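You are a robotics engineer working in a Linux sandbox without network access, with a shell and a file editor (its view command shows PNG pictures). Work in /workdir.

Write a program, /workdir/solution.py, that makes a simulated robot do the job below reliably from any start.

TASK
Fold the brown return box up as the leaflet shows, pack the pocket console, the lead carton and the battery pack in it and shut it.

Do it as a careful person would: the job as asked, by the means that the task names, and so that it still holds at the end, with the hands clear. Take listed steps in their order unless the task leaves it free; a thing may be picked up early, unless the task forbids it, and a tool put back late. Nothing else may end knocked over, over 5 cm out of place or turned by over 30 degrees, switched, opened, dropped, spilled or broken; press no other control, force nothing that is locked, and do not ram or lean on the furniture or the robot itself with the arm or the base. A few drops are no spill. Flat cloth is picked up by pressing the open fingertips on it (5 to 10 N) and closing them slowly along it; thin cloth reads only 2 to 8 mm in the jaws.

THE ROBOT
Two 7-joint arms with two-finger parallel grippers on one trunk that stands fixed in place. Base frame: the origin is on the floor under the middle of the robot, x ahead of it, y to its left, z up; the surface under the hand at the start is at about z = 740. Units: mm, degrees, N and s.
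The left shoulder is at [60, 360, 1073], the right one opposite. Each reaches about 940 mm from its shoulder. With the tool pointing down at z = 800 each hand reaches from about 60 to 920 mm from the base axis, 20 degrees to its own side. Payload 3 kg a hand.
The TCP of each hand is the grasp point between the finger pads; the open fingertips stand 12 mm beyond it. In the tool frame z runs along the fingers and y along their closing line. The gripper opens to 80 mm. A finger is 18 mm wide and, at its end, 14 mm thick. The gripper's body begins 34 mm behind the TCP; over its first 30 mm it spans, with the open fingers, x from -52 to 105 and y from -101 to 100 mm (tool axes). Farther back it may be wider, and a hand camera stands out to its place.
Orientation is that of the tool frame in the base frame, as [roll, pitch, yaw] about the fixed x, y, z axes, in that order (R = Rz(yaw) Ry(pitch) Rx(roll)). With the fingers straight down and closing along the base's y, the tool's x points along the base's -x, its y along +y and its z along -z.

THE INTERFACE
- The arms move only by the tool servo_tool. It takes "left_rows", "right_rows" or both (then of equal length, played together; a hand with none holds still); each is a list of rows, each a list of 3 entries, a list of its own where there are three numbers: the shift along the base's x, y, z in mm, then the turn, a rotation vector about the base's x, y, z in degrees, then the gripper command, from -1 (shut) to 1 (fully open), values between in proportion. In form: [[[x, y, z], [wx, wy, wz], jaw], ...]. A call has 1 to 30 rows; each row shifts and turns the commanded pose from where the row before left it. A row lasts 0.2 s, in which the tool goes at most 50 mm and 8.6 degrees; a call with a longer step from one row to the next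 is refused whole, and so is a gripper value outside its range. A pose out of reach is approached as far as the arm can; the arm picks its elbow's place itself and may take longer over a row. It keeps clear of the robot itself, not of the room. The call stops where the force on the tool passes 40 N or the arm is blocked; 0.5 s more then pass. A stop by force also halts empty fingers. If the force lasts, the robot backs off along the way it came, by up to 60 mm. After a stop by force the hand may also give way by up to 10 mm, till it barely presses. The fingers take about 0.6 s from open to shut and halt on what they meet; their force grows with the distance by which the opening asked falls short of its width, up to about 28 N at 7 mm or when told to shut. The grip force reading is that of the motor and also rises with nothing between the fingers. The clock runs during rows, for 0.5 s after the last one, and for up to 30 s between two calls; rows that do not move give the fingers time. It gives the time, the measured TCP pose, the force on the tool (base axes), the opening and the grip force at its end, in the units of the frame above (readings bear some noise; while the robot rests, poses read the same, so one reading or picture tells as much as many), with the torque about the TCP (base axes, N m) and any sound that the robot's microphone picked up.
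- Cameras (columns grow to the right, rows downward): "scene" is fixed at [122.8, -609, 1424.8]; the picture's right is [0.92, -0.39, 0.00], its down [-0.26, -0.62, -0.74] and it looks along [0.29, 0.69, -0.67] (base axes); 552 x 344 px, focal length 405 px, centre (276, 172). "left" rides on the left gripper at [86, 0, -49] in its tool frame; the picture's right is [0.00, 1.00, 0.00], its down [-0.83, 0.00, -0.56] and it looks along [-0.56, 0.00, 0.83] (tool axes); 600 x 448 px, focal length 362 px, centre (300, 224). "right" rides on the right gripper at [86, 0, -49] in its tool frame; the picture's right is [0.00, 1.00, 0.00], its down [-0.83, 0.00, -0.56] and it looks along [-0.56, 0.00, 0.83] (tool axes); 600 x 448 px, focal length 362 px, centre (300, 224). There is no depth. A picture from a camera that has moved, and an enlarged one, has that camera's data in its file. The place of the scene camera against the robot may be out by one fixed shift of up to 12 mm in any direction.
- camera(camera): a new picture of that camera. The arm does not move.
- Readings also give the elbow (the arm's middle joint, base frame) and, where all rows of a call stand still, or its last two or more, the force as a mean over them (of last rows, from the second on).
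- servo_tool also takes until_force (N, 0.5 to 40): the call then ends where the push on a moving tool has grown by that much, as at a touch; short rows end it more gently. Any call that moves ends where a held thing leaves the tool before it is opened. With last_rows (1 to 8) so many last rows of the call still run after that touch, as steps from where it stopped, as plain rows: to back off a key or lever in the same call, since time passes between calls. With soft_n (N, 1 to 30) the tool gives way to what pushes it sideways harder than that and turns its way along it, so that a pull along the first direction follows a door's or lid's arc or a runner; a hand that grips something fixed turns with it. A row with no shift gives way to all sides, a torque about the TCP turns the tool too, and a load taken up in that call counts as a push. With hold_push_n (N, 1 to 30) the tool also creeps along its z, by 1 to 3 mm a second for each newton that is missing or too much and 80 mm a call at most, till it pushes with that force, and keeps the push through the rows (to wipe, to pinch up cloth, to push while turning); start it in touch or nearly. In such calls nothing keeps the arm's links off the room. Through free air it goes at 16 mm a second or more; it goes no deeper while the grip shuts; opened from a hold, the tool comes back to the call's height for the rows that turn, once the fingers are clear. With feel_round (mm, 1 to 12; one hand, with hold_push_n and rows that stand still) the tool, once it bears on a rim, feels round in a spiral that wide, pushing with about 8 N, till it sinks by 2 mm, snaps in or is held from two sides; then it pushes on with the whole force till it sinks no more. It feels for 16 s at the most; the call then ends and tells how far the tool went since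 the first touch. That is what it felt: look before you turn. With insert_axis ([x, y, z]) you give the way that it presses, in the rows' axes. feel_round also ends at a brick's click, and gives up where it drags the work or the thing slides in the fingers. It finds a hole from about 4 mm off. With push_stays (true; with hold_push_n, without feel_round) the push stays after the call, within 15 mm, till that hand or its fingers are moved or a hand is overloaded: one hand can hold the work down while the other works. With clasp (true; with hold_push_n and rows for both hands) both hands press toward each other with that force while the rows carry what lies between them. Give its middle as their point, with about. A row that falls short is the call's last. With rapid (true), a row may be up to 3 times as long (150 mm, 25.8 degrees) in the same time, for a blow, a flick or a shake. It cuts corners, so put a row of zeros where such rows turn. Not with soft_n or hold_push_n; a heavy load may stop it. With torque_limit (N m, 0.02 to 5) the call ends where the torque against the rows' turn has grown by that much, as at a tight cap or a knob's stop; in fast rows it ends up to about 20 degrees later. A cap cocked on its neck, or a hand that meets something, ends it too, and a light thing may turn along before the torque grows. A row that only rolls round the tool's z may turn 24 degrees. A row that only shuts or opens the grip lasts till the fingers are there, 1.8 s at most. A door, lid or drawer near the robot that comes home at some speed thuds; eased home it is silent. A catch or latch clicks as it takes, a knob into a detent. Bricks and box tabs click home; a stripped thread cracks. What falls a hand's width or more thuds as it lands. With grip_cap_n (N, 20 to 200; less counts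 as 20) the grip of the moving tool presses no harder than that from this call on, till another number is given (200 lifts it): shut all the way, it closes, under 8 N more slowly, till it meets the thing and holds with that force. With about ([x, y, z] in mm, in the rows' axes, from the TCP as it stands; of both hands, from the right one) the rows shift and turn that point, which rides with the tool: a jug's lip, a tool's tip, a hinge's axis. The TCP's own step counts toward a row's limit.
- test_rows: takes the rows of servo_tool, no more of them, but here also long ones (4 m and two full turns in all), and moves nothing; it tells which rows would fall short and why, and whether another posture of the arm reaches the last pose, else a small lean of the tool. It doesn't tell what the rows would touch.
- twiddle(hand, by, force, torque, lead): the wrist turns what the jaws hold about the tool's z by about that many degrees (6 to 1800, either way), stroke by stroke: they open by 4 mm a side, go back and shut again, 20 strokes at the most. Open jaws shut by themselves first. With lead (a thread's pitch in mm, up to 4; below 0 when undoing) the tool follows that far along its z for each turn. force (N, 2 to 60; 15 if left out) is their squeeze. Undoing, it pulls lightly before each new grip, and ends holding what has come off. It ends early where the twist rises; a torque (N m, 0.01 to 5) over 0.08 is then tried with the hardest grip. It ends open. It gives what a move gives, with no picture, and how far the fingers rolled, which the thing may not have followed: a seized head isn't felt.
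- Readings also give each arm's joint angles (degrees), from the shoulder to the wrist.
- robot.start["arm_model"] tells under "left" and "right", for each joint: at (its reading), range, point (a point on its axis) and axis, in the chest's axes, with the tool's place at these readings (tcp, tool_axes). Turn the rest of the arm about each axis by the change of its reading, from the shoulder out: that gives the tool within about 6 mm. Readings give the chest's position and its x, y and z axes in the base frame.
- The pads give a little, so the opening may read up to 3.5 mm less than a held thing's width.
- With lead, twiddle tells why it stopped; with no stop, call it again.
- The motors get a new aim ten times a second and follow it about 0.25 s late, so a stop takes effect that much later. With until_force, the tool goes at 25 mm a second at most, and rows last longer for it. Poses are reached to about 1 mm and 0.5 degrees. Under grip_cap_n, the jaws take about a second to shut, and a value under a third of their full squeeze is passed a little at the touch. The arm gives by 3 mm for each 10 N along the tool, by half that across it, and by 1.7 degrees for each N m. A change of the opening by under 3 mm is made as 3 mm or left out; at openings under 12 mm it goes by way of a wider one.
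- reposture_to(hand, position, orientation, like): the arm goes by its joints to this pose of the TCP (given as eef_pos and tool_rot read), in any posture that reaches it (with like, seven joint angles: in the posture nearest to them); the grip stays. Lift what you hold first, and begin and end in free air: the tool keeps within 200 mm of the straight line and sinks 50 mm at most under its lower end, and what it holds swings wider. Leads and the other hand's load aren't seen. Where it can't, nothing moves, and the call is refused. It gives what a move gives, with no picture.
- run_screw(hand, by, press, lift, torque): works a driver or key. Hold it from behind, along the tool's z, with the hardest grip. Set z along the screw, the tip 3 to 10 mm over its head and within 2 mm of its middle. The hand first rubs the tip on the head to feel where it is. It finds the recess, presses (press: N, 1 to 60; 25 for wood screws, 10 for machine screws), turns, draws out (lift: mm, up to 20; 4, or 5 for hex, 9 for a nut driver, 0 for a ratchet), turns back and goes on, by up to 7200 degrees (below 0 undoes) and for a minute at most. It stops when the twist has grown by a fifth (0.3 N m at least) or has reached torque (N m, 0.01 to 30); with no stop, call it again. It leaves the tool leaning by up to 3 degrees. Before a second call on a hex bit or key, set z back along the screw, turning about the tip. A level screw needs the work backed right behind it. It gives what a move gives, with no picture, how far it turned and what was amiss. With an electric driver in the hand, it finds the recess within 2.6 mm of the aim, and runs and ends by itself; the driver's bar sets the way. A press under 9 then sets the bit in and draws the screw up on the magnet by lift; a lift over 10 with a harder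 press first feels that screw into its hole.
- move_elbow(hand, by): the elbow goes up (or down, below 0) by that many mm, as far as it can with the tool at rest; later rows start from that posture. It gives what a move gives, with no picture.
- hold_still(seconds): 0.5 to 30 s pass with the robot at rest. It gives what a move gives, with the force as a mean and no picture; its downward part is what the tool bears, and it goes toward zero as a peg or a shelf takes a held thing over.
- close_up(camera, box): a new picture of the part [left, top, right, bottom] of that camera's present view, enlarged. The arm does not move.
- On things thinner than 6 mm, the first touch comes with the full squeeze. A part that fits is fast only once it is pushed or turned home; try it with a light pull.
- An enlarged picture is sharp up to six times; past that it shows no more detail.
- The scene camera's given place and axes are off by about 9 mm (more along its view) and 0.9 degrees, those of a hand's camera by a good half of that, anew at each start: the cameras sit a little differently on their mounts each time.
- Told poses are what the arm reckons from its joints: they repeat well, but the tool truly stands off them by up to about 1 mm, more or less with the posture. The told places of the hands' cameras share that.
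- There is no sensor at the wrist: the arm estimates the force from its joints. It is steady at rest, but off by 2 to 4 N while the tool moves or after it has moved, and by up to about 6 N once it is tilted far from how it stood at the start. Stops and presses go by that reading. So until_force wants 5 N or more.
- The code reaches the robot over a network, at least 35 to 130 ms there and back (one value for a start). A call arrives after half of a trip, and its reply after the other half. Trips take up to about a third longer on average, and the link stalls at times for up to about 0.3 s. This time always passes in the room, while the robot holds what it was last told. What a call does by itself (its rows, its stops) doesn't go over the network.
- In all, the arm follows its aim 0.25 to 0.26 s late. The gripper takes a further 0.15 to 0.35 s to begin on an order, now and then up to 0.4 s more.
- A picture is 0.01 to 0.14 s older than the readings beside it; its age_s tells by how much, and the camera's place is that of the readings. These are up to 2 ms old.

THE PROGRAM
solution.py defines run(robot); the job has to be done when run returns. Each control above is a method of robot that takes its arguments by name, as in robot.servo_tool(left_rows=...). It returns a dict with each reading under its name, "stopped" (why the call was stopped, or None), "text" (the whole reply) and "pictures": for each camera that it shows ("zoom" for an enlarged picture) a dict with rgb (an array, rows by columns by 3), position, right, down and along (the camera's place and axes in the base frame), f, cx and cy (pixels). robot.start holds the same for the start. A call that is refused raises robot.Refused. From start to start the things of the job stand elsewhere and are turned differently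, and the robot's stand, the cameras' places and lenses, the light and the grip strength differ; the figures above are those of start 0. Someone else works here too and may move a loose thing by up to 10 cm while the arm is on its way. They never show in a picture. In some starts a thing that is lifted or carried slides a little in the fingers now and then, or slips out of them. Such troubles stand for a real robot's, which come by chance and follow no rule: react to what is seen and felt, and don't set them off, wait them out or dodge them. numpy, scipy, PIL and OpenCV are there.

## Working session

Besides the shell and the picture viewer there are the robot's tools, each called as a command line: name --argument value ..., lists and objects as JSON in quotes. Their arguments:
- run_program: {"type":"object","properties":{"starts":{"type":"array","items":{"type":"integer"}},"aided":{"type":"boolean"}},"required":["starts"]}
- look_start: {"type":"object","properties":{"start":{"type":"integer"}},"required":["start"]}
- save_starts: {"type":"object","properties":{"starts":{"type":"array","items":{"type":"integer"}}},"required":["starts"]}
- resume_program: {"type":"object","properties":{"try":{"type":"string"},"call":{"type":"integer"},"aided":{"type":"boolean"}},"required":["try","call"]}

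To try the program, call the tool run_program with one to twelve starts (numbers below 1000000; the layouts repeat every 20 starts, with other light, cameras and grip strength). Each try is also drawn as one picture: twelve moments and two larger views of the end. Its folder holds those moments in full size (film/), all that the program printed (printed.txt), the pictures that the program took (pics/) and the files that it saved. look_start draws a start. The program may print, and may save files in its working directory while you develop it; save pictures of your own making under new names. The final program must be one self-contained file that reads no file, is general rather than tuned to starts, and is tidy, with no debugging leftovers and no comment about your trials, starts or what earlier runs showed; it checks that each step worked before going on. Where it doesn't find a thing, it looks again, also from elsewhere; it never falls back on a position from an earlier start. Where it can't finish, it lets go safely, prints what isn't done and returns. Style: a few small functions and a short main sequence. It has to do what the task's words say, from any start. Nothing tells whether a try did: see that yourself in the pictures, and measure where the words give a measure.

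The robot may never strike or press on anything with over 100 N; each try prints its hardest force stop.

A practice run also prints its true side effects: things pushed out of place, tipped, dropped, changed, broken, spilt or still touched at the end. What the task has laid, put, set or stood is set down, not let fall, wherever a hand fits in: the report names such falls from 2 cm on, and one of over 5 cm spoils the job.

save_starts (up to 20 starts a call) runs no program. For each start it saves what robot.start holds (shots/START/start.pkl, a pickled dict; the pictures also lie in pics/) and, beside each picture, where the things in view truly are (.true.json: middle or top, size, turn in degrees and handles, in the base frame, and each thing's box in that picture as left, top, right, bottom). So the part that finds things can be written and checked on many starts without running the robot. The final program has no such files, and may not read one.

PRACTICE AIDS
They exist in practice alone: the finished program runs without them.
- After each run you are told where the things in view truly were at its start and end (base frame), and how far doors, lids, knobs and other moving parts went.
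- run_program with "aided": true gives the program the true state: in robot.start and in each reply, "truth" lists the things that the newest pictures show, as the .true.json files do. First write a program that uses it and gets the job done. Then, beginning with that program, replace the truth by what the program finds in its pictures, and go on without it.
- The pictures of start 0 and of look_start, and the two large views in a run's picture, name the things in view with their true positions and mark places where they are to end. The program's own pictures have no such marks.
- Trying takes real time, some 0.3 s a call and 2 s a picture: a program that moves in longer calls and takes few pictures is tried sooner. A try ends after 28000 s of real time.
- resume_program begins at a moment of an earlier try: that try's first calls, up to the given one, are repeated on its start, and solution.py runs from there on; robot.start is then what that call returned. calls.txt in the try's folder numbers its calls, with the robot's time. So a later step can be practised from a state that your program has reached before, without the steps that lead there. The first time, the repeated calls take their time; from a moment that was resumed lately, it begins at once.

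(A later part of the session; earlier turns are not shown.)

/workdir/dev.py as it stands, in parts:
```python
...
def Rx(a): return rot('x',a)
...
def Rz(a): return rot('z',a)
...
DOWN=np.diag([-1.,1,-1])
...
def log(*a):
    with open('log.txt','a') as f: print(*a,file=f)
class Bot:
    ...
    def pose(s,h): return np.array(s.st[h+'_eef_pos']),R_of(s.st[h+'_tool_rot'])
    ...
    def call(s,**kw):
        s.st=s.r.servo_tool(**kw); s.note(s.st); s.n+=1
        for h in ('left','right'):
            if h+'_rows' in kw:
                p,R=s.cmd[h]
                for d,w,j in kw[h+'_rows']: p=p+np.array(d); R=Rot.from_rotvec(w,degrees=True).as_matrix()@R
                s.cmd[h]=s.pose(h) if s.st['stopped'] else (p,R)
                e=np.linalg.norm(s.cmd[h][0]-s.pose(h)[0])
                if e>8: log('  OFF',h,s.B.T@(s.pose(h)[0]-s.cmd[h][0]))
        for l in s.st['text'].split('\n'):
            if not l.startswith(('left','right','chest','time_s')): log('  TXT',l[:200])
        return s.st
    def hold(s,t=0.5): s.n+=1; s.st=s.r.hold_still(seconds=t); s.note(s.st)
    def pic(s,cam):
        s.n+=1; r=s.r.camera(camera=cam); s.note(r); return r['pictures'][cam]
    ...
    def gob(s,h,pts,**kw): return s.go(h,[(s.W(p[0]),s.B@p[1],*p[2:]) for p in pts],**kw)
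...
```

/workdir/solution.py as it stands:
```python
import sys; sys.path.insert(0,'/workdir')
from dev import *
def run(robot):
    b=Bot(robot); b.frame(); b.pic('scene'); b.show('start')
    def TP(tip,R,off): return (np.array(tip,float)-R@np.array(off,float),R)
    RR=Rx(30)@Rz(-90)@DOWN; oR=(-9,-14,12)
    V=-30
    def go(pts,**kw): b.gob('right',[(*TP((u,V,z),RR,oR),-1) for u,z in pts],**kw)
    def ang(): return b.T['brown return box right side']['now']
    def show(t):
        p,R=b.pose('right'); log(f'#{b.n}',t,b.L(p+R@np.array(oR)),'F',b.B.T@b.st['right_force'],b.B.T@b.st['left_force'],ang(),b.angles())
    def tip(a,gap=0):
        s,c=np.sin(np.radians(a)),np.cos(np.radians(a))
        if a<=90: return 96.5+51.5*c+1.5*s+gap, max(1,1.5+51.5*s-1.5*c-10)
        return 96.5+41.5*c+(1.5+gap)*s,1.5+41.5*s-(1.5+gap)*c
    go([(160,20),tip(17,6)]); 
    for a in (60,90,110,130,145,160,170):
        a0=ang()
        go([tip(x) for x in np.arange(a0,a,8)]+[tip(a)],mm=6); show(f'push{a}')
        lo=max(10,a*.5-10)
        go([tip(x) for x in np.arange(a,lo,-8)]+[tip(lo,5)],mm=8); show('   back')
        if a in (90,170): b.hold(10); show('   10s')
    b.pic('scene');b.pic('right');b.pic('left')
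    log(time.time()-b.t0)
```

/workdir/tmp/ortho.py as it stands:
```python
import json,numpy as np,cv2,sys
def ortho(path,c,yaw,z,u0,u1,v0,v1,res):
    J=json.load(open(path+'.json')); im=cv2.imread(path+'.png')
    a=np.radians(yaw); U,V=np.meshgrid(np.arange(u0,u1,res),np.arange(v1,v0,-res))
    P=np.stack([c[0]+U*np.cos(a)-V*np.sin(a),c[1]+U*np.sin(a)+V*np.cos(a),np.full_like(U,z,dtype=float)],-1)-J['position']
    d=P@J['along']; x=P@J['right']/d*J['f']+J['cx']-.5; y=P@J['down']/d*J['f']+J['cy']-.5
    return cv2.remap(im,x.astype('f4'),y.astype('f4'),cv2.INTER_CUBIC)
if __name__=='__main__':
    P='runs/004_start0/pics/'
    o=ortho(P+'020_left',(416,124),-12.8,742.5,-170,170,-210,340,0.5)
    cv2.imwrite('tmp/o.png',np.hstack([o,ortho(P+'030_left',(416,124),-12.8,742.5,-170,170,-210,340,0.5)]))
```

```bash
cd /workdir; ./l; ./pm 3 3
```

```text
/workdir/runs/010_start5
#1 start t=70.9 l:[-19.9  59.5  18. ] F[-4.8  0.2 22.7] o0.0 r:[168.3 -28.   32.7] F[ 0.3 -0.2  1.3] o0.0 sR=17 | [470.0, 63.0, 741.0] y-13.0 t0
#3 push60 [126.4 -30.7  36.4] F [6.8 0.7 4.5] [-4.8  0.2 22.6] 51.9 sR=52 | [470.0, 63.0, 741.0] y-13.0 t0
#4    back [150.4 -29.8   6.9] F [-0.4  0.8  2.2] [-4.4  0.2 22. ] 23.4 sR=23 | [470.0, 63.0, 741.0] y-13.0 t0
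#5 push90 [ 99.  -30.4  43.4] F [3.  0.8 6. ] [-4.8  0.4 22.9] 86.9 sR=87 | [470.0, 63.0, 741.0] y-13.0 t0
#6    back [144.9 -30.4  19.5] F [-0.6  0.4  0.9] [-4.6 -0.  23. ] 42.7 sR=43 | [470.0, 63.0, 741.0] y-13.0 t0
#7    10s [145.  -30.5  19.4] F [-0.4  0.5  1.1] [-3.7  0.3 22.3] 42.7 sR=43 | [470.0, 63.0, 741.0] y-13.0 t0
#8 push110 [ 84.9 -30.6  41.6] F [2.5 2.1 7.6] [-3.7  0.2 22.6] 105.4 sR=105 | [470.0, 63.0, 741.0] y-13.0 t0
#9    back [138.8 -30.2  26.3] F [ 0.  -0.9  1.9] [-4.   0.1 22.7] 52.7 sR=53 | [470.0, 63.0, 741.0] y-13.0 t0
#10 push130 [ 74.5 -30.6  37. ] F [5.5 1.6 8.7] [-5.  -0.7 22.6] 119.6 sR=120 ebR=-20 | [470.0, 63.0, 741.0] y-13.0 t0
#11    back [132.1 -30.1  31.3] F [1.6 2.  3.7] [-4.  -0.2 22.6] 60.7 sR=61 ebR=-6 | [470.0, 63.0, 741.0] y-13.0 t0
#12 push145 [ 68.  -30.1  32.4] F [ 8.2  0.5 14.7] [-5.4 -1.1 21. ] 129.0 sR=129 ebR=-39 | [470.0, 63.0, 741.0] y-13.0 t0
#13    back [127.1 -30.1  35.9] F [-1.2  0.8  2.2] [-2.7 -0.5 22. ] 74.4 sR=74 ebR=-17 | [470.0, 63.0, 741.0] y-13.0 t0
  OFF right [ 4.2 -0.7  9.7]
#14 push160 [ 62.4 -30.6  26.7] F [ 6.   2.  25.9] [-5.6 -1.7 21.2] 137.5 sR=138 efR=-5 ebR=-58 | [470.0, 63.0, 741.0] y-13.0 t0
#15    back [120.3 -30.2  38.5] F [0.2 1.2 3. ] [-2.6 -0.1 22.2] 79.9 sR=80 efR=-1 ebR=-28 | [470.0, 63.0, 741.0] y-13.0 t0
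  OFF right [ 4.3 -0.5 13.5]
#16 push170 [ 60.3 -30.4  23.6] F [ 4.4  0.8 32.5] [-6.9 -0.2 21.8] 141.2 sR=141 efR=-13 ebR=-64 | [470.0, 63.0, 741.0] y-13.0 t0
#17    back [116.6 -30.6  39.7] F [-0.4  1.   3.1] [-4.4  0.5 22.3] 81.1 sR=81 efR=-1 ebR=-32 | [470.0, 63.0, 741.0] y-13.0 t0
#18    10s [116.4 -30.6  39.9] F [-0.5  1.   2.8] [-3.4  0.5 22.2] 81.0 sR=81 efR=-1 ebR=-31 | [471.0, 63.0, 741.0] y-14.0 t0
134.8239986896515
```

```bash
cd /workdir; python3 - <<'EOF'
s=open('solution.py').read()
s=s.replace("    go([(160,20),tip(17,6)]); \n","""    RL=Rx(-35)@Rz(90)@DOWN; oL=(-9,0,12)
    b.gob('left',[TP((-20,60,20),RL,oL),TP((-70,40,20),RL,oL),TP((-70,40,-4),RL,oL)],mm=8); b.show('held')
    go([(160,20),tip(17,6)]); 
""")
s=s.replace("for a in (60,90,110,130,145,160,170):","for a in (120,121,122,140,155,170,178):")
s=s.replace("        lo=max(10,a*.5-10)","        if a==122: b.hold(20); show('held20')\n        lo=max(10,a*.5-10)")
s=s.replace("        if a in (90,170): b.hold(10); show('   10s')\n","")
s=s.replace("    b.pic('scene');b.pic('right');b.pic('left')","    b.hold(20); show('20s'); b.pic('scene');b.pic('right')")
open('solution.py','w').write(s)
EOF
```

```text
(no output)
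```

resume_program --try "runs/009_start5" --call 52 --aided true

```text
start 5: the program ran to its end; ended at 192 s after 24 calls; force stops 1, the hardest at 46 N; side effects: parcel is still touched; picture: runs/011_start5/film.png
truly, at the start (base frame, mm): brown return box middle [469.0, 63.0, 741.0], turned -12.0 degrees; pocket console middle [431.0, -269.0, 757.0], turned -72.0 degrees; brown return box inside top [469.0, 65.0, 743.0], turned -12.0 degrees; lead carton middle [518.0, -245.0, 758.0], turned -79.0 degrees; battery pack middle [600.0, -223.0, 756.0], turned -69.0 degrees; order board middle [508.0, -248.0, 744.0], turned -75.0 degrees; brown return box front wall middle [448.0, -37.0, 741.0], turned to -0.0 degrees (shut 90.0, open 0.0); brown return box back wall middle [491.0, 163.0, 741.0], turned to -0.0 degrees (shut 90.0, open 0.0); brown return box right side middle [589.0, 38.0, 741.0], turned to 0.0 degrees (shut 90.0, open 0.0); brown return box wall top middle [442.0, -65.0, 741.0], turned to -0.0 degrees (shut 90.0, open 0.0); brown return box left side middle [350.0, 89.0, 741.0], turned to 0.0 degrees (shut 90.0, open 0.0); brown return box right front ear middle [567.0, -62.0, 741.0], turned to -0.0 degrees (shut 90.0, open 0.0); brown return box right back ear middle [610.0, 137.0, 741.0], turned to 0.0 degrees (shut 90.0, open 0.0); brown return box inner wall middle [436.0, -93.0, 741.0], turned to -0.0 degrees (shut 90.0, open 0.0); brown return box left front ear middle [328.0, -11.0, 741.0], turned to -0.0 degrees (shut 90.0, open 0.0); brown return box left back ear middle [371.0, 188.0, 741.0], turned to 0.0 degrees (shut 90.0, open 0.0)
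truly, at the end (base frame, mm): brown return box middle [479.0, 56.0, 742.0], turned -12.0 degrees; pocket console middle [431.0, -269.0, 757.0], turned -72.0 degrees; brown return box inside top [480.0, 58.0, 743.0], turned -12.0 degrees; lead carton middle [518.0, -245.0, 758.0], turned -79.0 degrees; brown return box right side middle [599.0, 31.0, 746.0], turned to 9.2 degrees (shut 90.0, open 0.0); brown return box left side middle [360.0, 81.0, 742.0], turned to 0.6 degrees (shut 90.0, open 0.0); brown return box left back ear middle [381.0, 180.0, 742.0], turned to 0.0 degrees (shut 90.0, open 0.0); brown return box right front ear middle [578.0, -69.0, 746.0], turned to -0.0 degrees (shut 90.0, open 0.0); brown return box back wall middle [500.0, 156.0, 741.0], turned to -0.0 degrees (shut 90.0, open 0.0); brown return box right back ear middle [619.0, 131.0, 746.0], turned to -0.0 degrees (shut 90.0, open 0.0); brown return box front wall middle [459.0, -44.0, 742.0], turned to 0.0 degrees (shut 90.0, open 0.0); brown return box left front ear middle [339.0, -20.0, 742.0], turned to -0.0 degrees (shut 90.0, open 0.0); brown return box left lid wing middle [411.0, 277.0, 742.0], turned to 0.2 degrees (shut 90.0, open 0.0); brown return box wall top middle [453.0, -72.0, 742.0], turned to -0.0 degrees (shut 90.0, open 0.0); brown return box lid middle [520.0, 251.0, 741.0], turned to 0.0 degrees (shut 90.0, open 0.0); brown return box inner wall middle [447.0, -100.0, 742.0], turned to -0.0 degrees (shut 90.0, open 0.0)
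truly, parts that move: brown return box front wall turns from 90 (shut) to 0 (open) degrees: -0 at the start, -0 to -0 on the way, 0 at the end; brown return box back wall turns from 90 (shut) to 0 (open) degrees: -0 at the start, -0 to -0 on the way, -0 at the end; brown return box right side turns from 90 (shut) to 0 (open) degrees: 0 at the start, 0 to 18.2 on the way, 9.2 at the end; brown return box wall top turns from 90 (shut) to 0 (open) degrees: -0 at the start, -0 to -0 on the way, -0 at the end; brown return box left side turns from 90 (shut) to 0 (open) degrees: 0 at the start, 0 to 0.6 on the way, 0.6 at the end; brown return box right front ear turns from 90 (shut) to 0 (open) degrees: -0 at the start, -0 to -0 on the way, -0 at the end; brown return box right back ear turns from 90 (shut) to 0 (open) degrees: 0 at the start, 0 to 0 on the way, -0 at the end; brown return box inner wall turns from 90 (shut) to 0 (open) degrees: -0 at the start, -0 to -0 on the way, -0 at the end
```

```bash
cd /workdir; ./l; ./pm 2 2
```

```text
/workdir/runs/011_start5
#1 start t=70.9 l:[-19.9  59.5  18. ] F[-4.8  0.2 22.7] o0.0 r:[168.3 -28.   32.7] F[ 0.3 -0.2  1.3] o0.0 sR=17 | [470.0, 63.0, 741.0] y-13.0 t0
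  TXT stops so far: 1, the hardest at 46 N
  TXT stopped in row 14 (left hand): the force on the tool passed its limit at 46 N (the readings are from after the stop); the commanded pose is now the measured one
#2 held t=75.0 l:[-69.5  40.4  18.4] F[-0.   0.9  1.2] o0.0 r:[168.6 -27.9  32.4] F[ 1.6 -1.4  3.3] o0.0 sR=17 | [470.0, 64.0, 741.0] y-13.0 t0
  TXT stops so far: 1, the hardest at 46 N
  TXT stops so far: 1, the hardest at 46 N
#4 push120 [ 77.9 -29.9  37.8] F [0.5 0.4 2.8] [-0.9  1.   0.6] 18.2 sL=1 sR=18 | [467.0, 65.0, 742.0] y-13.0 t0
  TXT stops so far: 1, the hardest at 46 N
#5    back [136.  -29.6  29.8] F [-0.8  0.6  0.9] [-0.9  1.1  0.4] 18.2 sL=1 sR=18 | [468.0, 65.0, 742.0] y-13.0 t0
  TXT stops so far: 1, the hardest at 46 N
#6 push121 [ 77.  -30.5  37.6] F [-0.9  0.6  3. ] [-1.   1.   0.3] 18.2 sL=1 sR=18 | [468.0, 65.0, 741.0] y-13.0 t0
  TXT stops so far: 1, the hardest at 46 N
#7    back [135.6 -30.   29.3] F [1.3 1.3 1.3] [-0.8  1.3  0.3] 18.2 sL=1 sR=18 | [468.0, 65.0, 741.0] y-13.0 t0
  TXT stops so far: 1, the hardest at 46 N
#8 push122 [ 75.4 -30.4  37.3] F [0.3 1.4 2.7] [-0.6  1.4  0.3] 17.7 sL=1 sR=18 | [468.0, 64.0, 741.0] y-13.0 t0
#9 held20 [ 75.5 -30.4  37.3] F [0.3 1.4 2.8] [-0.8  1.3  0.4] 17.7 sL=1 sR=18 | [468.0, 64.0, 742.0] y-13.0 t0
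  TXT stops so far: 1, the hardest at 46 N
#10    back [135.2 -30.3  29.8] F [ 0.2 -0.1  3.1] [-1.4  1.5  1.4] 17.7 sL=1 sR=18 | [468.0, 64.0, 741.0] y-13.0 t0
  TXT stops so far: 1, the hardest at 46 N
#11 push140 [ 65.4 -29.6  28.9] F [-0.6  0.4  2.3] [-0.7  1.5  0.2] 17.7 sL=1 sR=18 | [468.0, 64.0, 742.0] y-13.0 t0
  TXT stops so far: 1, the hardest at 46 N
#12    back [128.3 -29.8  35.2] F [-0.6  1.4  4.4] [-0.7  1.7 -0.1] 17.7 sL=1 sR=18 | [468.0, 64.0, 742.0] y-13.0 t0
  TXT stops so far: 1, the hardest at 46 N
  TXT stops so far: 1, the hardest at 46 N
#14 push155 [ 59.6 -30.3  20.5] F [0.  1.6 2.7] [-0.8  1.6  0.7] 13.0 sL=1 sR=13 | [470.0, 63.0, 741.0] y-13.0 t0
  TXT stops so far: 1, the hardest at 46 N
#15    back [121.6 -30.5  38.1] F [0.  1.6 2.9] [-1.7  2.1  3.2] 13.0 sL=1 sR=13 | [470.0, 63.0, 741.0] y-13.0 t0
  TXT stops so far: 1, the hardest at 46 N
  TXT stops so far: 1, the hardest at 46 N
#17 push170 [ 56.6 -30.3  10.5] F [1.6 1.6 2.1] [-0.8  1.6 -0.1] 9.5 sL=1 sR=10 | [475.0, 59.0, 742.0] y-12.0 t0
  TXT stops so far: 1, the hardest at 46 N
#18    back [117.2 -31.   41.2] F [1.3 0.4 2.4] [-0.9  1.5  0.6] 9.5 sL=1 sR=10 | [475.0, 59.0, 741.0] y-12.0 t0
  TXT stops so far: 1, the hardest at 46 N
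  TXT stops so far: 1, the hardest at 46 N
#20 push178 [ 56.  -31.1   5.3] F [-0.6  0.1  3.8] [-0.9  1.2  0.1] 9.2 sL=1 sR=9 | [479.0, 56.0, 742.0] y-12.0 t0
  TXT stops so far: 1, the hardest at 46 N
#21    back [114.2 -30.9  42.8] F [0.1 1.7 2.6] [-1.   1.3  0. ] 9.2 sL=1 sR=9 | [479.0, 56.0, 742.0] y-12.0 t0
#22 20s [113.9 -31.2  42.4] F [0.3 1.5 1.3] [-1.1  1.6  0.1] 9.2 sL=1 sR=9 | [479.0, 56.0, 742.0] y-12.0 t0
197.46160316467285
```

```bash
cd /workdir; python3 - <<'EOF'
s=open('dev.py').read()
s=s.replace("if not l.startswith(('left','right','chest','time_s')): log('  TXT',l[:200])","if not l.startswith(('left','right','chest','time_s','stops so far')) and 'as much as was asked' not in l: log('  TXT',l[:200])\n        if s.st['stopped'] and 'until_force' not in kw: s.show('STOPPED'); raise SystemExit")
open('dev.py','w').write(s)
s=open('solution.py').read()
s=s.replace("TP((-70,40,-4),RL,oL)],mm=8); b.show('held')","TP((-70,40,6),RL,oL)],mm=8); b.gob('left',[TP((-70,40,-4),RL,oL)],mm=2); b.show('held')")
s=s.replace("(120,121,122,140,155,170,178)","(120,122,140,155,170,178)")
s=s.replace("b.hold(20)","b.hold(12)")
open('solution.py','w').write(s)
EOF
```

```text
(no output)
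```

resume_program --try "runs/009_start5" --call 52 --aided true

```text
start 5: the program ran to its end; ended at 76 s after 3 calls; force stops 1, the hardest at 47 N; side effects: parcel is still touched; picture: runs/012_start5/film.png
truly, at the start (base frame, mm): brown return box middle [469.0, 63.0, 741.0], turned -12.0 degrees; pocket console middle [431.0, -269.0, 757.0], turned -72.0 degrees; brown return box inside top [469.0, 65.0, 743.0], turned -12.0 degrees; lead carton middle [518.0, -245.0, 758.0], turned -79.0 degrees; battery pack middle [600.0, -223.0, 756.0], turned -69.0 degrees; order board middle [508.0, -248.0, 744.0], turned -75.0 degrees; brown return box front wall middle [448.0, -37.0, 741.0], turned to -0.0 degrees (shut 90.0, open 0.0); brown return box back wall middle [491.0, 163.0, 741.0], turned to -0.0 degrees (shut 90.0, open 0.0); brown return box right side middle [589.0, 38.0, 741.0], turned to 0.0 degrees (shut 90.0, open 0.0); brown return box wall top middle [442.0, -65.0, 741.0], turned to -0.0 degrees (shut 90.0, open 0.0); brown return box left side middle [350.0, 89.0, 741.0], turned to 0.0 degrees (shut 90.0, open 0.0); brown return box right front ear middle [567.0, -62.0, 741.0], turned to -0.0 degrees (shut 90.0, open 0.0); brown return box right back ear middle [610.0, 137.0, 741.0], turned to 0.0 degrees (shut 90.0, open 0.0); brown return box inner wall middle [436.0, -93.0, 741.0], turned to -0.0 degrees (shut 90.0, open 0.0); brown return box left front ear middle [328.0, -11.0, 741.0], turned to -0.0 degrees (shut 90.0, open 0.0); brown return box left back ear middle [371.0, 188.0, 741.0], turned to 0.0 degrees (shut 90.0, open 0.0)
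truly, at the end (base frame, mm): brown return box middle [470.0, 64.0, 741.0], turned -13.0 degrees; pocket console middle [431.0, -269.0, 757.0], turned -72.0 degrees; brown return box inside top [470.0, 66.0, 743.0], turned -13.0 degrees; lead carton middle [518.0, -245.0, 758.0], turned -79.0 degrees; brown return box right side middle [588.0, 37.0, 749.0], turned to 17.3 degrees (shut 90.0, open 0.0); brown return box left side middle [351.0, 91.0, 742.0], turned to 0.0 degrees (shut 90.0, open 0.0); brown return box left back ear middle [373.0, 190.0, 742.0], turned to 0.0 degrees (shut 90.0, open 0.0); brown return box back wall middle [492.0, 164.0, 742.0], turned to 0.0 degrees (shut 90.0, open 0.0); brown return box right back ear middle [610.0, 136.0, 749.0], turned to 0.0 degrees (shut 90.0, open 0.0); brown return box left front ear middle [328.0, -9.0, 742.0], turned to 0.0 degrees (shut 90.0, open 0.0); brown return box front wall middle [447.0, -36.0, 741.0], turned to 0.0 degrees (shut 90.0, open 0.0); brown return box left lid wing middle [406.0, 286.0, 742.0], turned to 0.0 degrees (shut 90.0, open 0.0); brown return box lid middle [514.0, 258.0, 742.0], turned to -0.0 degrees (shut 90.0, open 0.0); brown return box wall top middle [441.0, -64.0, 742.0], turned to -0.0 degrees (shut 90.0, open 0.0); brown return box inner wall middle [434.0, -91.0, 742.0], turned to -0.0 degrees (shut 90.0, open 0.0); brown return box right lid wing middle [623.0, 237.0, 741.0], turned to 0.0 degrees (shut 90.0, open 0.0)
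truly, parts that move: brown return box front wall turns from 90 (shut) to 0 (open) degrees: -0 at the start, -0 to -0 on the way, 0 at the end; brown return box back wall turns from 90 (shut) to 0 (open) degrees: -0 at the start, -0 to -0 on the way, 0 at the end; brown return box right side turns from 90 (shut) to 0 (open) degrees: 0 at the start, 0 to 17.3 on the way, 17.3 at the end; brown return box wall top turns from 90 (shut) to 0 (open) degrees: -0 at the start, -0 to -0 on the way, -0 at the end; brown return box left side turns from 90 (shut) to 0 (open) degrees: 0 at the start, 0 to 0 on the way, 0 at the end; brown return box right front ear turns from 90 (shut) to 0 (open) degrees: -0 at the start, -0 to -0 on the way, -0 at the end; brown return box right back ear turns from 90 (shut) to 0 (open) degrees: 0 at the start, 0 to 0 on the way, 0 at the end; brown return box inner wall turns from 90 (shut) to 0 (open) degrees: -0 at the start, -0 to -0 on the way, -0 at the end
```

```bash
cd /workdir; ./l; ./pm 2 2
```

```text
/workdir/runs/012_start5
#1 start t=70.9 l:[-19.9  59.5  18. ] F[-4.8  0.2 22.7] o0.0 r:[168.3 -28.   32.7] F[ 0.3 -0.2  1.3] o0.0 sR=17 | [470.0, 63.0, 741.0] y-13.0 t0
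  TXT stopped in row 6 (left hand): the force on the tool passed its limit at 47 N (the readings are from after the stop); the commanded pose is now the measured one
#3 STOPPED t=76.0 l:[-69.8  39.9  18.8] F[-1.1  0.9 -0.2] o0.0 r:[168.8 -28.   32.5] F[-0.8  2.3  1.4] o0.0 sR=17 | [470.0, 64.0, 742.0] y-13.0 t0
```

```bash
cd /workdir; python3 - <<'EOF'
s=open('solution.py').read()
s=s.replace("b.gob('left',[TP((-20,60,20),RL,oL),TP((-70,40,20),RL,oL),","b.gob('left',[TP((-20,60,30),RL,oL)],mm=8); b.cmd['left']=b.pose('left'); b.gob('left',[TP((-70,40,20),RL,oL),")
open('solution.py','w').write(s)
EOF
```

```text
(no output)
```

resume_program --try "runs/009_start5" --call 52 --aided true

```text
start 5: the program ran to its end; ended at 148 s after 21 calls; force stops 0; side effects: parcel is still touched; picture: runs/013_start5/film.png
truly, at the start (base frame, mm): brown return box middle [469.0, 63.0, 741.0], turned -12.0 degrees; pocket console middle [431.0, -269.0, 757.0], turned -72.0 degrees; brown return box inside top [469.0, 65.0, 743.0], turned -12.0 degrees; lead carton middle [518.0, -245.0, 758.0], turned -79.0 degrees; battery pack middle [600.0, -223.0, 756.0], turned -69.0 degrees; order board middle [508.0, -248.0, 744.0], turned -75.0 degrees; brown return box front wall middle [448.0, -37.0, 741.0], turned to -0.0 degrees (shut 90.0, open 0.0); brown return box back wall middle [491.0, 163.0, 741.0], turned to -0.0 degrees (shut 90.0, open 0.0); brown return box right side middle [589.0, 38.0, 741.0], turned to 0.0 degrees (shut 90.0, open 0.0); brown return box wall top middle [442.0, -65.0, 741.0], turned to -0.0 degrees (shut 90.0, open 0.0); brown return box left side middle [350.0, 89.0, 741.0], turned to 0.0 degrees (shut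 90.0, open 0.0); brown return box right front ear middle [567.0, -62.0, 741.0], turned to -0.0 degrees (shut 90.0, open 0.0); brown return box right back ear middle [610.0, 137.0, 741.0], turned to 0.0 degrees (shut 90.0, open 0.0); brown return box inner wall middle [436.0, -93.0, 741.0], turned to -0.0 degrees (shut 90.0, open 0.0); brown return box left front ear middle [328.0, -11.0, 741.0], turned to -0.0 degrees (shut 90.0, open 0.0); brown return box left back ear middle [371.0, 188.0, 741.0], turned to 0.0 degrees (shut 90.0, open 0.0)
truly, at the end (base frame, mm): brown return box middle [470.0, 63.0, 741.0], turned -13.0 degrees; pocket console middle [431.0, -269.0, 757.0], turned -72.0 degrees; brown return box inside top [471.0, 65.0, 743.0], turned -13.0 degrees; lead carton middle [518.0, -245.0, 758.0], turned -79.0 degrees; brown return box right side middle [566.0, 41.0, 767.0], turned to 87.0 degrees (shut 90.0, open 0.0); brown return box left side middle [351.0, 91.0, 742.0], turned to 0.0 degrees (shut 90.0, open 0.0); brown return box left back ear middle [375.0, 190.0, 742.0], turned to 0.0 degrees (shut 90.0, open 0.0); brown return box back wall middle [494.0, 163.0, 741.0], turned to 0.0 degrees (shut 90.0, open 0.0); brown return box right back ear middle [600.0, 135.0, 766.0], turned to -24.4 degrees (shut 90.0, open 0.0); brown return box left front ear middle [328.0, -9.0, 742.0], turned to -0.0 degrees (shut 90.0, open 0.0); brown return box front wall middle [447.0, -36.0, 742.0], turned to -0.0 degrees (shut 90.0, open 0.0); brown return box left lid wing middle [408.0, 286.0, 741.0], turned to 0.0 degrees (shut 90.0, open 0.0); brown return box wall top middle [440.0, -65.0, 742.0], turned to -0.0 degrees (shut 90.0, open 0.0); brown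 return box lid middle [516.0, 257.0, 742.0], turned to -0.0 degrees (shut 90.0, open 0.0); brown return box inner wall middle [434.0, -92.0, 742.0], turned to -0.0 degrees (shut 90.0, open 0.0); brown return box right lid wing middle [625.0, 235.0, 742.0], turned to -0.0 degrees (shut 90.0, open 0.0)
truly, parts that move: brown return box front wall turns from 90 (shut) to 0 (open) degrees: -0 at the start, -0 to -0 on the way, -0 at the end; brown return box back wall turns from 90 (shut) to 0 (open) degrees: -0 at the start, -0 to -0 on the way, 0 at the end; brown return box right side turns from 90 (shut) to 0 (open) degrees: 0 at the start, 0 to 153.4 on the way, 87 at the end; brown return box wall top turns from 90 (shut) to 0 (open) degrees: -0 at the start, -0 to -0 on the way, -0 at the end; brown return box left side turns from 90 (shut) to 0 (open) degrees: 0 at the start, 0 to 0 on the way, 0 at the end; brown return box right front ear turns from 90 (shut) to 0 (open) degrees: -0 at the start, -0 to -0 on the way, -0 at the end; brown return box right back ear turns from 90 (shut) to 0 (open) degrees: 0 at the start, -52.4 to 0 on the way, -24.4 at the end; brown return box inner wall turns from 90 (shut) to 0 (open) degrees: -0 at the start, -0 to -0 on the way, -0 at the end
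```

```bash
cd /workdir; ./l; ./pm 2 2
```

```text
/workdir/runs/013_start5
#1 start t=70.9 l:[-19.9  59.5  18. ] F[-4.8  0.2 22.7] o0.0 r:[168.3 -28.   32.7] F[ 0.3 -0.2  1.3] o0.0 sR=17 | [470.0, 63.0, 741.0] y-13.0 t0
#4 held t=76.9 l:[-69.8  38.9  17.9] F[-6.5  0.3 22.4] o0.0 r:[168.3 -28.   32.7] F[ 1.4 -0.2  2.2] o0.0 sR=17 | [470.0, 63.0, 741.0] y-13.0 t0
#6 push120 [ 77.6 -30.2  39.5] F [1.  0.7 8.6] [-5.8  0.5 22.4] 115.0 sR=115 | [470.0, 63.0, 741.0] y-13.0 t0
#7    back [135.4 -30.5  29.8] F [0.4 0.2 2.8] [-5.9  0.4 22.3] 57.8 sR=58 | [470.0, 63.0, 741.0] y-13.0 t0
#8 push122 [ 76.8 -30.4  38.3] F [1.3 1.  8.1] [-5.   0.4 21.9] 116.9 sR=117 | [470.0, 63.0, 741.0] y-13.0 t0
#9 held20 [ 76.8 -30.5  38.1] F [1.8 0.9 7.6] [-3.9 -1.1 21.9] 117.2 sR=117 | [470.0, 63.0, 741.0] y-13.0 t0
#10    back [135.9 -30.3  30.1] F [ 0.8 -0.   4.2] [-3.9 -0.7 22.2] 69.0 sR=69 | [470.0, 63.0, 741.0] y-13.0 t0
#11 push140 [ 66.7 -29.8  31. ] F [ 1.5 -0.2  7.8] [-3.7 -1.  22. ] 134.4 sR=134 | [470.0, 63.0, 741.0] y-13.0 t0
#12    back [128.6 -30.2  34.2] F [-0.1  1.2  2.1] [-3.8 -1.2 22.1] 73.5 sR=74 | [470.0, 63.0, 741.0] y-13.0 t0
#13 push155 [ 61.9 -30.2  25.7] F [ 3.6  0.1 15.1] [-3.2 -0.9 21.3] 142.1 sR=142 ebR=-14 | [470.0, 63.0, 741.0] y-13.0 t0
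#14    back [122.7 -30.4  37.4] F [-0.   0.9  2.6] [-3.5 -0.9 22.1] 78.6 sR=79 ebR=-5 | [470.0, 63.0, 741.0] y-13.0 t0
  OFF right [ 2.2 -0.2 10.2]
#15 push170 [ 58.2 -30.1  20.4] F [ 3.9  1.  25. ] [-2.6 -0.3 21.3] 148.3 sR=148 ebR=-30 | [470.0, 63.0, 741.0] y-13.0 t0
#16    back [116.3 -30.9  40.3] F [-0.   1.8  3.6] [-3.4 -0.6 21.7] 83.6 sR=84 ebR=-21 | [470.0, 63.0, 741.0] y-13.0 t0
  OFF right [ 1.5 -0.4 12.2]
#17 push178 [ 56.5 -30.4  16.6] F [ 0.4 -2.1 31.5] [-2.1 -0.4 20.8] 153.4 sR=153 ebR=-52 | [470.0, 63.0, 741.0] y-13.0 t0
#18    back [113.1 -31.1  41.9] F [ 0.6 -0.9  2.4] [-3.3 -0.5 22.1] 87.0 sR=87 ebR=-24 | [470.0, 63.0, 741.0] y-13.0 t0
#19 20s [113.1 -30.9  41.7] F [ 0.4 -0.8  2.5] [-2.6 -0.2 21.5] 87.0 sR=87 ebR=-24 | [470.0, 63.0, 741.0] y-13.0 t0
135.35348176956177
```

```bash
cd /workdir; ls runs/013_start5/film; python3 - <<'EOF'
from PIL import Image
import glob
fs=sorted(glob.glob('runs/013_start5/film/*'))
print(Image.open(fs[0]).size)
ims=[Image.open(f) for f in fs[8:12]]+[Image.open(f) for f in sorted(glob.glob('runs/013_start5/pics/*.png'))[-2:]]
M=Image.new('RGB',(1656,1040))
for k,i in enumerate(ims):
    if k<5: i=i.crop((i.width*.2,i.height*.15,i.width*.75,i.height*.9))
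    M.paste(i.resize((552,int(552*i.height/i.width)),Image.LANCZOS),(k%3*552,k//3*520))
M.save('tmp/m.png')
EOF
```

```text
00_70s.png
01_71s.png
02_77s.png
03_83s.png
04_90s.png
05_103s.png
06_116s.png
07_124s.png
08_131s.png
09_147s.png
10_147s.png
11_148s.png
(640, 400)
```

View /workdir/tmp/m.png

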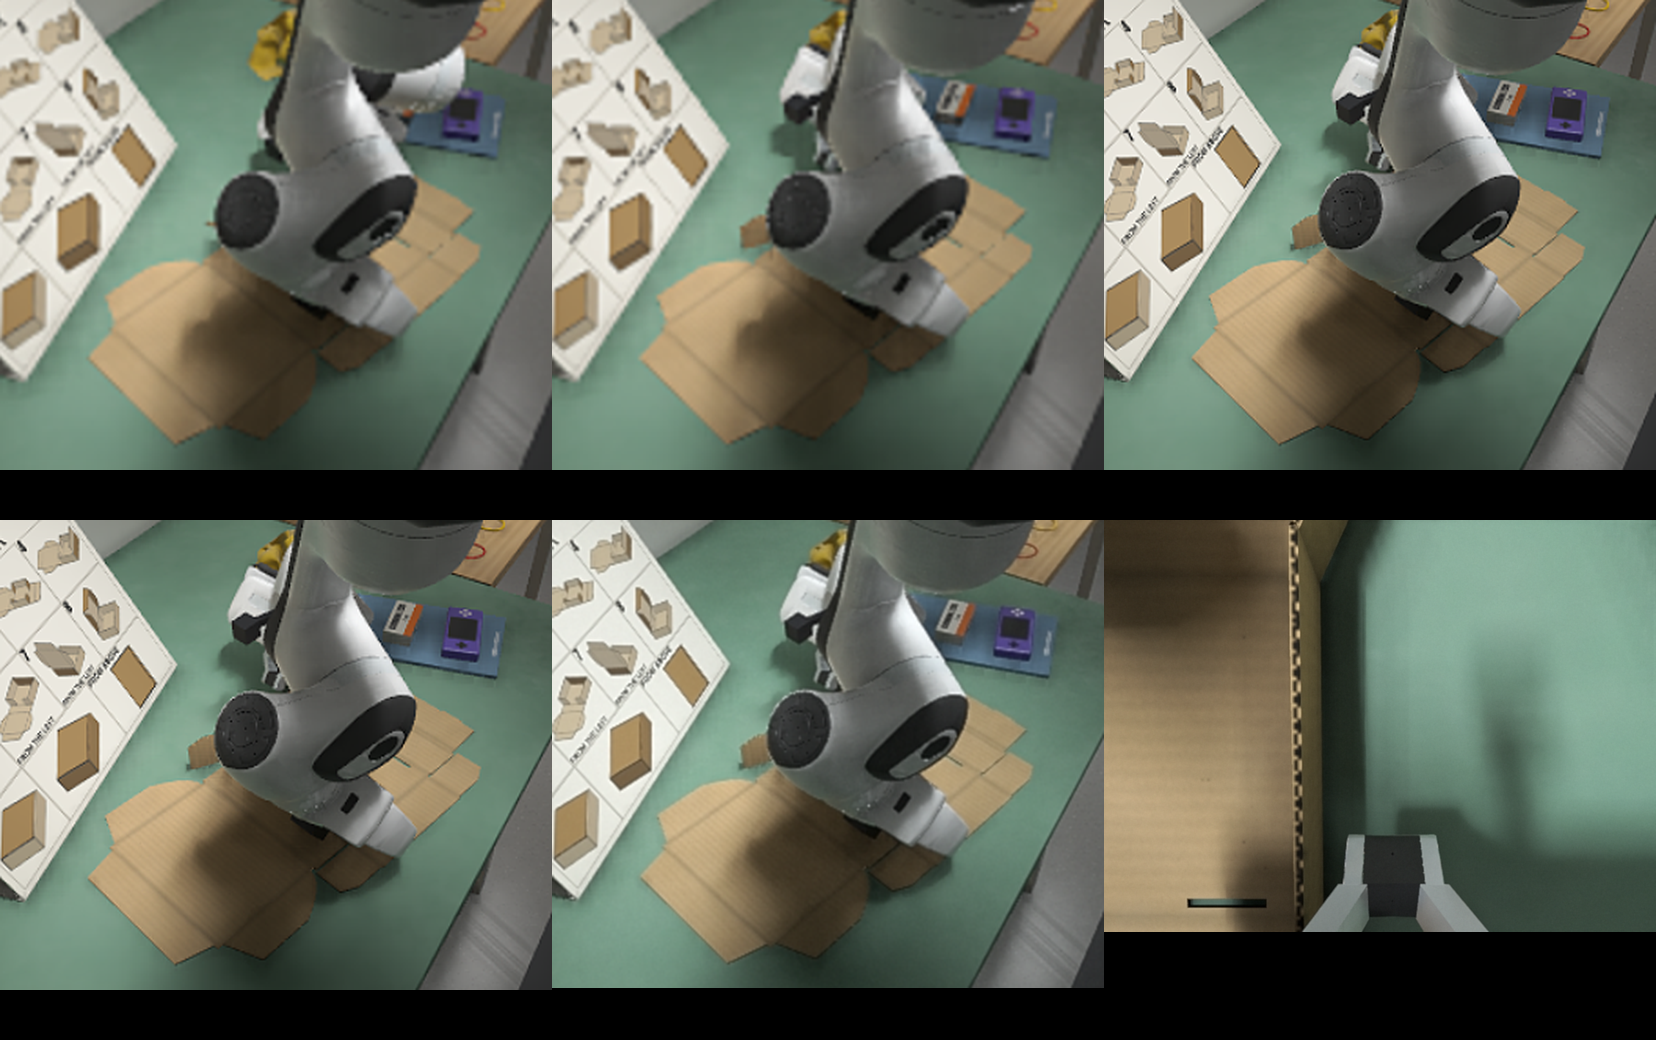

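```bash
cd /workdir; python3 - <<'EOF'
s=open('solution.py').read()
i=s.index("    for a in (120")
s=s[:i]+"""    for a,t in ((136,0),(136,3),(136,8),(136,20),(136,30),(136,60)):
        a0=ang()
        go([tip(x) for x in np.arange(a0,a,8)]+[tip(a)],mm=8); show(f'push{a}')
        while t>0: b.hold(min(t,30)); t-=30; show('   held')
        lo=max(10,a*.5-10)
        go([tip(x) for x in np.arange(a,lo,-8)]+[tip(lo,5)],mm=10); show('   back')
    b.hold(30); show('30s'); b.hold(30); show('60s')
    log(time.time()-b.t0)
"""
open('solution.py','w').write(s)
EOF
```

```text
(no output)
```

resume_program --try "runs/009_start5" --call 52 --aided true

```text
start 5: the program ran to its end; ended at 301 s after 25 calls; force stops 0; side effects: parcel is still touched; picture: runs/014_start5/film.png
truly, at the start (base frame, mm): brown return box middle [469.0, 63.0, 741.0], turned -12.0 degrees; pocket console middle [431.0, -269.0, 757.0], turned -72.0 degrees; brown return box inside top [469.0, 65.0, 743.0], turned -12.0 degrees; lead carton middle [518.0, -245.0, 758.0], turned -79.0 degrees; battery pack middle [600.0, -223.0, 756.0], turned -69.0 degrees; order board middle [508.0, -248.0, 744.0], turned -75.0 degrees; brown return box front wall middle [448.0, -37.0, 741.0], turned to -0.0 degrees (shut 90.0, open 0.0); brown return box back wall middle [491.0, 163.0, 741.0], turned to -0.0 degrees (shut 90.0, open 0.0); brown return box right side middle [589.0, 38.0, 741.0], turned to 0.0 degrees (shut 90.0, open 0.0); brown return box wall top middle [442.0, -65.0, 741.0], turned to -0.0 degrees (shut 90.0, open 0.0); brown return box left side middle [350.0, 89.0, 741.0], turned to 0.0 degrees (shut 90.0, open 0.0); brown return box right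 front ear middle [567.0, -62.0, 741.0], turned to -0.0 degrees (shut 90.0, open 0.0); brown return box right back ear middle [610.0, 137.0, 741.0], turned to 0.0 degrees (shut 90.0, open 0.0); brown return box inner wall middle [436.0, -93.0, 741.0], turned to -0.0 degrees (shut 90.0, open 0.0); brown return box left front ear middle [328.0, -11.0, 741.0], turned to -0.0 degrees (shut 90.0, open 0.0); brown return box left back ear middle [371.0, 188.0, 741.0], turned to 0.0 degrees (shut 90.0, open 0.0)
truly, at the end (base frame, mm): brown return box middle [470.0, 63.0, 741.0], turned -14.0 degrees; pocket console middle [431.0, -269.0, 757.0], turned -72.0 degrees; brown return box inside top [471.0, 65.0, 743.0], turned -14.0 degrees; lead carton middle [518.0, -245.0, 758.0], turned -79.0 degrees; brown return box right side middle [569.0, 39.0, 767.0], turned to 79.0 degrees (shut 90.0, open 0.0); brown return box left side middle [352.0, 92.0, 742.0], turned to 0.0 degrees (shut 90.0, open 0.0); brown return box left back ear middle [376.0, 191.0, 742.0], turned to 0.0 degrees (shut 90.0, open 0.0); brown return box back wall middle [494.0, 162.0, 741.0], turned to 0.0 degrees (shut 90.0, open 0.0); brown return box right back ear middle [593.0, 138.0, 767.0], turned to 0.0 degrees (shut 90.0, open 0.0); brown return box left front ear middle [328.0, -8.0, 742.0], turned to -0.0 degrees (shut 90.0, open 0.0); brown return box front wall middle [446.0, -36.0, 742.0], turned to -0.0 degrees (shut 90.0, open 0.0); brown return box left lid wing middle [410.0, 286.0, 741.0], turned to 0.0 degrees (shut 90.0, open 0.0); brown return box lid middle [517.0, 257.0, 742.0], turned to -0.0 degrees (shut 90.0, open 0.0); brown return box wall top middle [439.0, -65.0,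 742.0], turned to -0.0 degrees (shut 90.0, open 0.0); brown return box inner wall middle [433.0, -92.0, 742.0], turned to -0.0 degrees (shut 90.0, open 0.0); brown return box right lid wing middle [626.0, 233.0, 742.0], turned to -0.0 degrees (shut 90.0, open 0.0)
truly, parts that move: brown return box front wall turns from 90 (shut) to 0 (open) degrees: -0 at the start, -0 to -0 on the way, -0 at the end; brown return box back wall turns from 90 (shut) to 0 (open) degrees: -0 at the start, -0 to -0 on the way, 0 at the end; brown return box right side turns from 90 (shut) to 0 (open) degrees: 0 at the start, 0 to 133 on the way, 79 at the end; brown return box wall top turns from 90 (shut) to 0 (open) degrees: -0 at the start, -0 to -0 on the way, -0 at the end; brown return box left side turns from 90 (shut) to 0 (open) degrees: 0 at the start, 0 to 0 on the way, 0 at the end; brown return box right front ear turns from 90 (shut) to 0 (open) degrees: -0 at the start, -0 to -0 on the way, -0 at the end; brown return box right back ear turns from 90 (shut) to 0 (open) degrees: 0 at the start, 0 to 0 on the way, 0 at the end; brown return box inner wall turns from 90 (shut) to 0 (open) degrees: -0 at the start, -0 to -0 on the way, -0 at the end
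```

```bash
cd /workdir; ./l 110; cat runs/014*/calls.txt | tail -32 | tr '\n' ';'
```

```text
/workdir/runs/014_start5
#1 start t=70.9 l:[-19.9  59.5  18. ] F[-4.8  0.2 22.7] o0.0 r:[168.3 -28.   32.7] F[ 0.3 -0.2  1.3] o0.0 sR=1
#4 held t=76.9 l:[-69.8  38.9  17.9] F[-6.5  0.3 22.4] o0.0 r:[168.3 -28.   32.7] F[ 1.4 -0.2  2.2] o0.0 sR=17
#6 push136 [ 67.6 -30.6  33.1] F [0.9 0.2 7.7] [-6.1  0.4 22.3] 131.1 sR=131 | [469.0, 63.0, 741.0] y-13.0 t0
#7    back [129.9 -30.8  33.5] F [1.1 1.1 1.3] [-5.8  0.1 22.5] 66.7 sR=67 | [470.0, 63.0, 741.0] y-13.0 t0
#8 push136 [ 67.8 -30.6  32.2] F [0.3 0.7 5.8] [-5.2  0.2 21.4] 131.9 sR=132 | [470.0, 63.0, 741.0] y-13.0 t0
#9    held [ 67.8 -30.6  32.1] F [0.1 0.2 5.6] [-5.2  0.2 22. ] 132.1 sR=132 | [470.0, 63.0, 741.0] y-13.0 t0
#10    back [130.3 -30.8  33.2] F [1.2 1.  2.2] [-5.1 -0.7 23.7] 76.0 sR=76 | [470.0, 63.0, 741.0] y-13.0 t0
#11 push136 [ 68.1 -30.5  31.7] F [ 2.8 -0.8  5.6] [-4.1 -0.8 22. ] 132.4 sR=132 | [470.0, 63.0, 741.0] y-13.0
#12    held [ 68.  -30.7  31.6] F [2.8 1.2 5.3] [-3.7 -1.  21.9] 132.6 sR=133 | [470.0, 63.0, 741.0] y-13.0 t0
#13    back [130.1 -30.7  33.8] F [0.6 1.4 2.7] [-3.9 -0.9 22.3] 78.6 sR=79 | [470.0, 63.0, 741.0] y-13.0 t0
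#14 push136 [ 68.2 -31.2  31.9] F [-0.4  1.   6.9] [-3.7 -0.9 21.8] 132.1 sR=132 | [470.0, 63.0, 741.0] y-13.0
#15    held [ 68.3 -31.3  31.7] F [-0.1  1.   6.8] [-2.6 -0.6 21.6] 132.3 sR=132 | [470.0, 63.0, 741.0] y-13.0
#16    back [130.3 -30.7  33.2] F [ 0.3 -0.   2.3] [-2.9 -0.6 22.1] 78.6 sR=79 | [470.0, 63.0, 741.0] y-13.0 t
#17 push136 [ 68.3 -31.2  31.2] F [1.4 2.1 7.1] [-2.5 -0.5 21.3] 132.9 sR=133 | [470.0, 63.0, 741.0] y-13.0 t0
#18    held [ 68.3 -31.5  31.1] F [1.9 1.8 5.9] [-2.5 -0.1 21.3] 133.0 sR=133 | [470.0, 63.0, 741.0] y-14.0 t0
#19    back [129.8 -31.3  32.8] F [-1.2  1.7  2.5] [-2.3 -0.4 21. ] 79.0 sR=79 | [470.0, 63.0, 741.0] y-14.0 t
#20 push136 [ 68.3 -31.4  31.7] F [ 1.4 -0.4  4.7] [-2.4 -0.2 21.2] 132.1 sR=132 | [470.0, 63.0, 741.0] y-14.0
#21    held [ 68.1 -31.4  31.2] F [ 1.8 -0.2  4.7] [-2.4  0.6 21. ] 132.8 sR=133 | [470.0, 63.0, 741.0] y-14.0
#22    held [ 68.3 -31.7  31.2] F [ 2.1 -0.2  4.4] [-2.3  0.5 21.1] 132.8 sR=133 | [470.0, 63.0, 741.0] y-14.0
#23    back [129.8 -31.6  32.5] F [-0.9  1.7  2.2] [-2.6  0.5 21.7] 79.0 sR=79 | [470.0, 63.0, 741.0] y-14.0 t
#24 30s [129.9 -31.7  32.7] F [-0.6  1.7  2.1] [-1.9  0.7 20.9] 79.0 sR=79 | [470.0, 63.0, 741.0] y-14.0 t0
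#25 60s [129.9 -31.7  32.7] F [-0.8  1.7  1.9] [-1.7  0.7 20.6] 79.0 sR=79 | [470.0, 63.0, 741.0] y-14.0 t0
388.08340525627136
46 59.0 s hold_still;47 65.0 s servo_tool;48 66.2 s hold_still;49 67.1 s servo_tool;50 68.2 s hold_still;51 69.7 s servo_tool;52 70.9 s hold_still;53 71.0 s camera;54 72.6 s servo_tool;55 75.1 s servo_tool;56 76.9 s servo_tool;57 78.0 s servo_tool;58 81.8 s servo_tool;59 84.9 s servo_tool;60 87.8 s servo_tool;61 91.4 s hold_still;62 94.5 s servo_tool;63 97.3 s servo_tool;64 106.0 s hold_still;65 109.0 s servo_tool;66 111.8 s servo_tool;67 132.5 s hold_still;68 135.6 s servo_tool;69 138.4 s servo_tool;70 169.1 s hold_still;71 172.1 s servo_tool;72 175.0 s servo_tool;73 205.6 s hold_still;74 236.3 s hold_still;75 239.3 s servo_tool;76 270.0 s hold_still;77 300.6 s hold_still;
```

```bash
cd /workdir; cat > tmp/lay.py <<'EOF'
import sys; sys.path.insert(0,'tmp')
from ortho import *
T=[]
for s in range(20):
    o=ortho(f'shots/{s}/pics/000_scene',(0,0),-90,741,-700,520,150,1050,3.5)
    o=np.ascontiguousarray(o)
    for x in range(200,1050,100): cv2.line(o,(0,int((1050-x)/3.5)),(8,int((1050-x)/3.5)),(0,255,255)); cv2.putText(o,str(x),(10,int((1050-x)/3.5)+4),0,.3,(0,255,255))
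    for y in range(-400,700,200): cv2.line(o,(int((700-y)/3.5),250),(int((700-y)/3.5),258),(0,255,255)); cv2.putText(o,str(y),(int((700-y)/3.5)-8,246),0,.3,(0,255,255))
    cv2.putText(o,str(s),(300,25),0,.8,(255,255,255),2); T.append(o)
cv2.imwrite('tmp/m.png',np.vstack([np.hstack(T[i*5:i*5+5]) for i in range(4)]))
EOF
python3 tmp/lay.py
```

```text
(no output)
```

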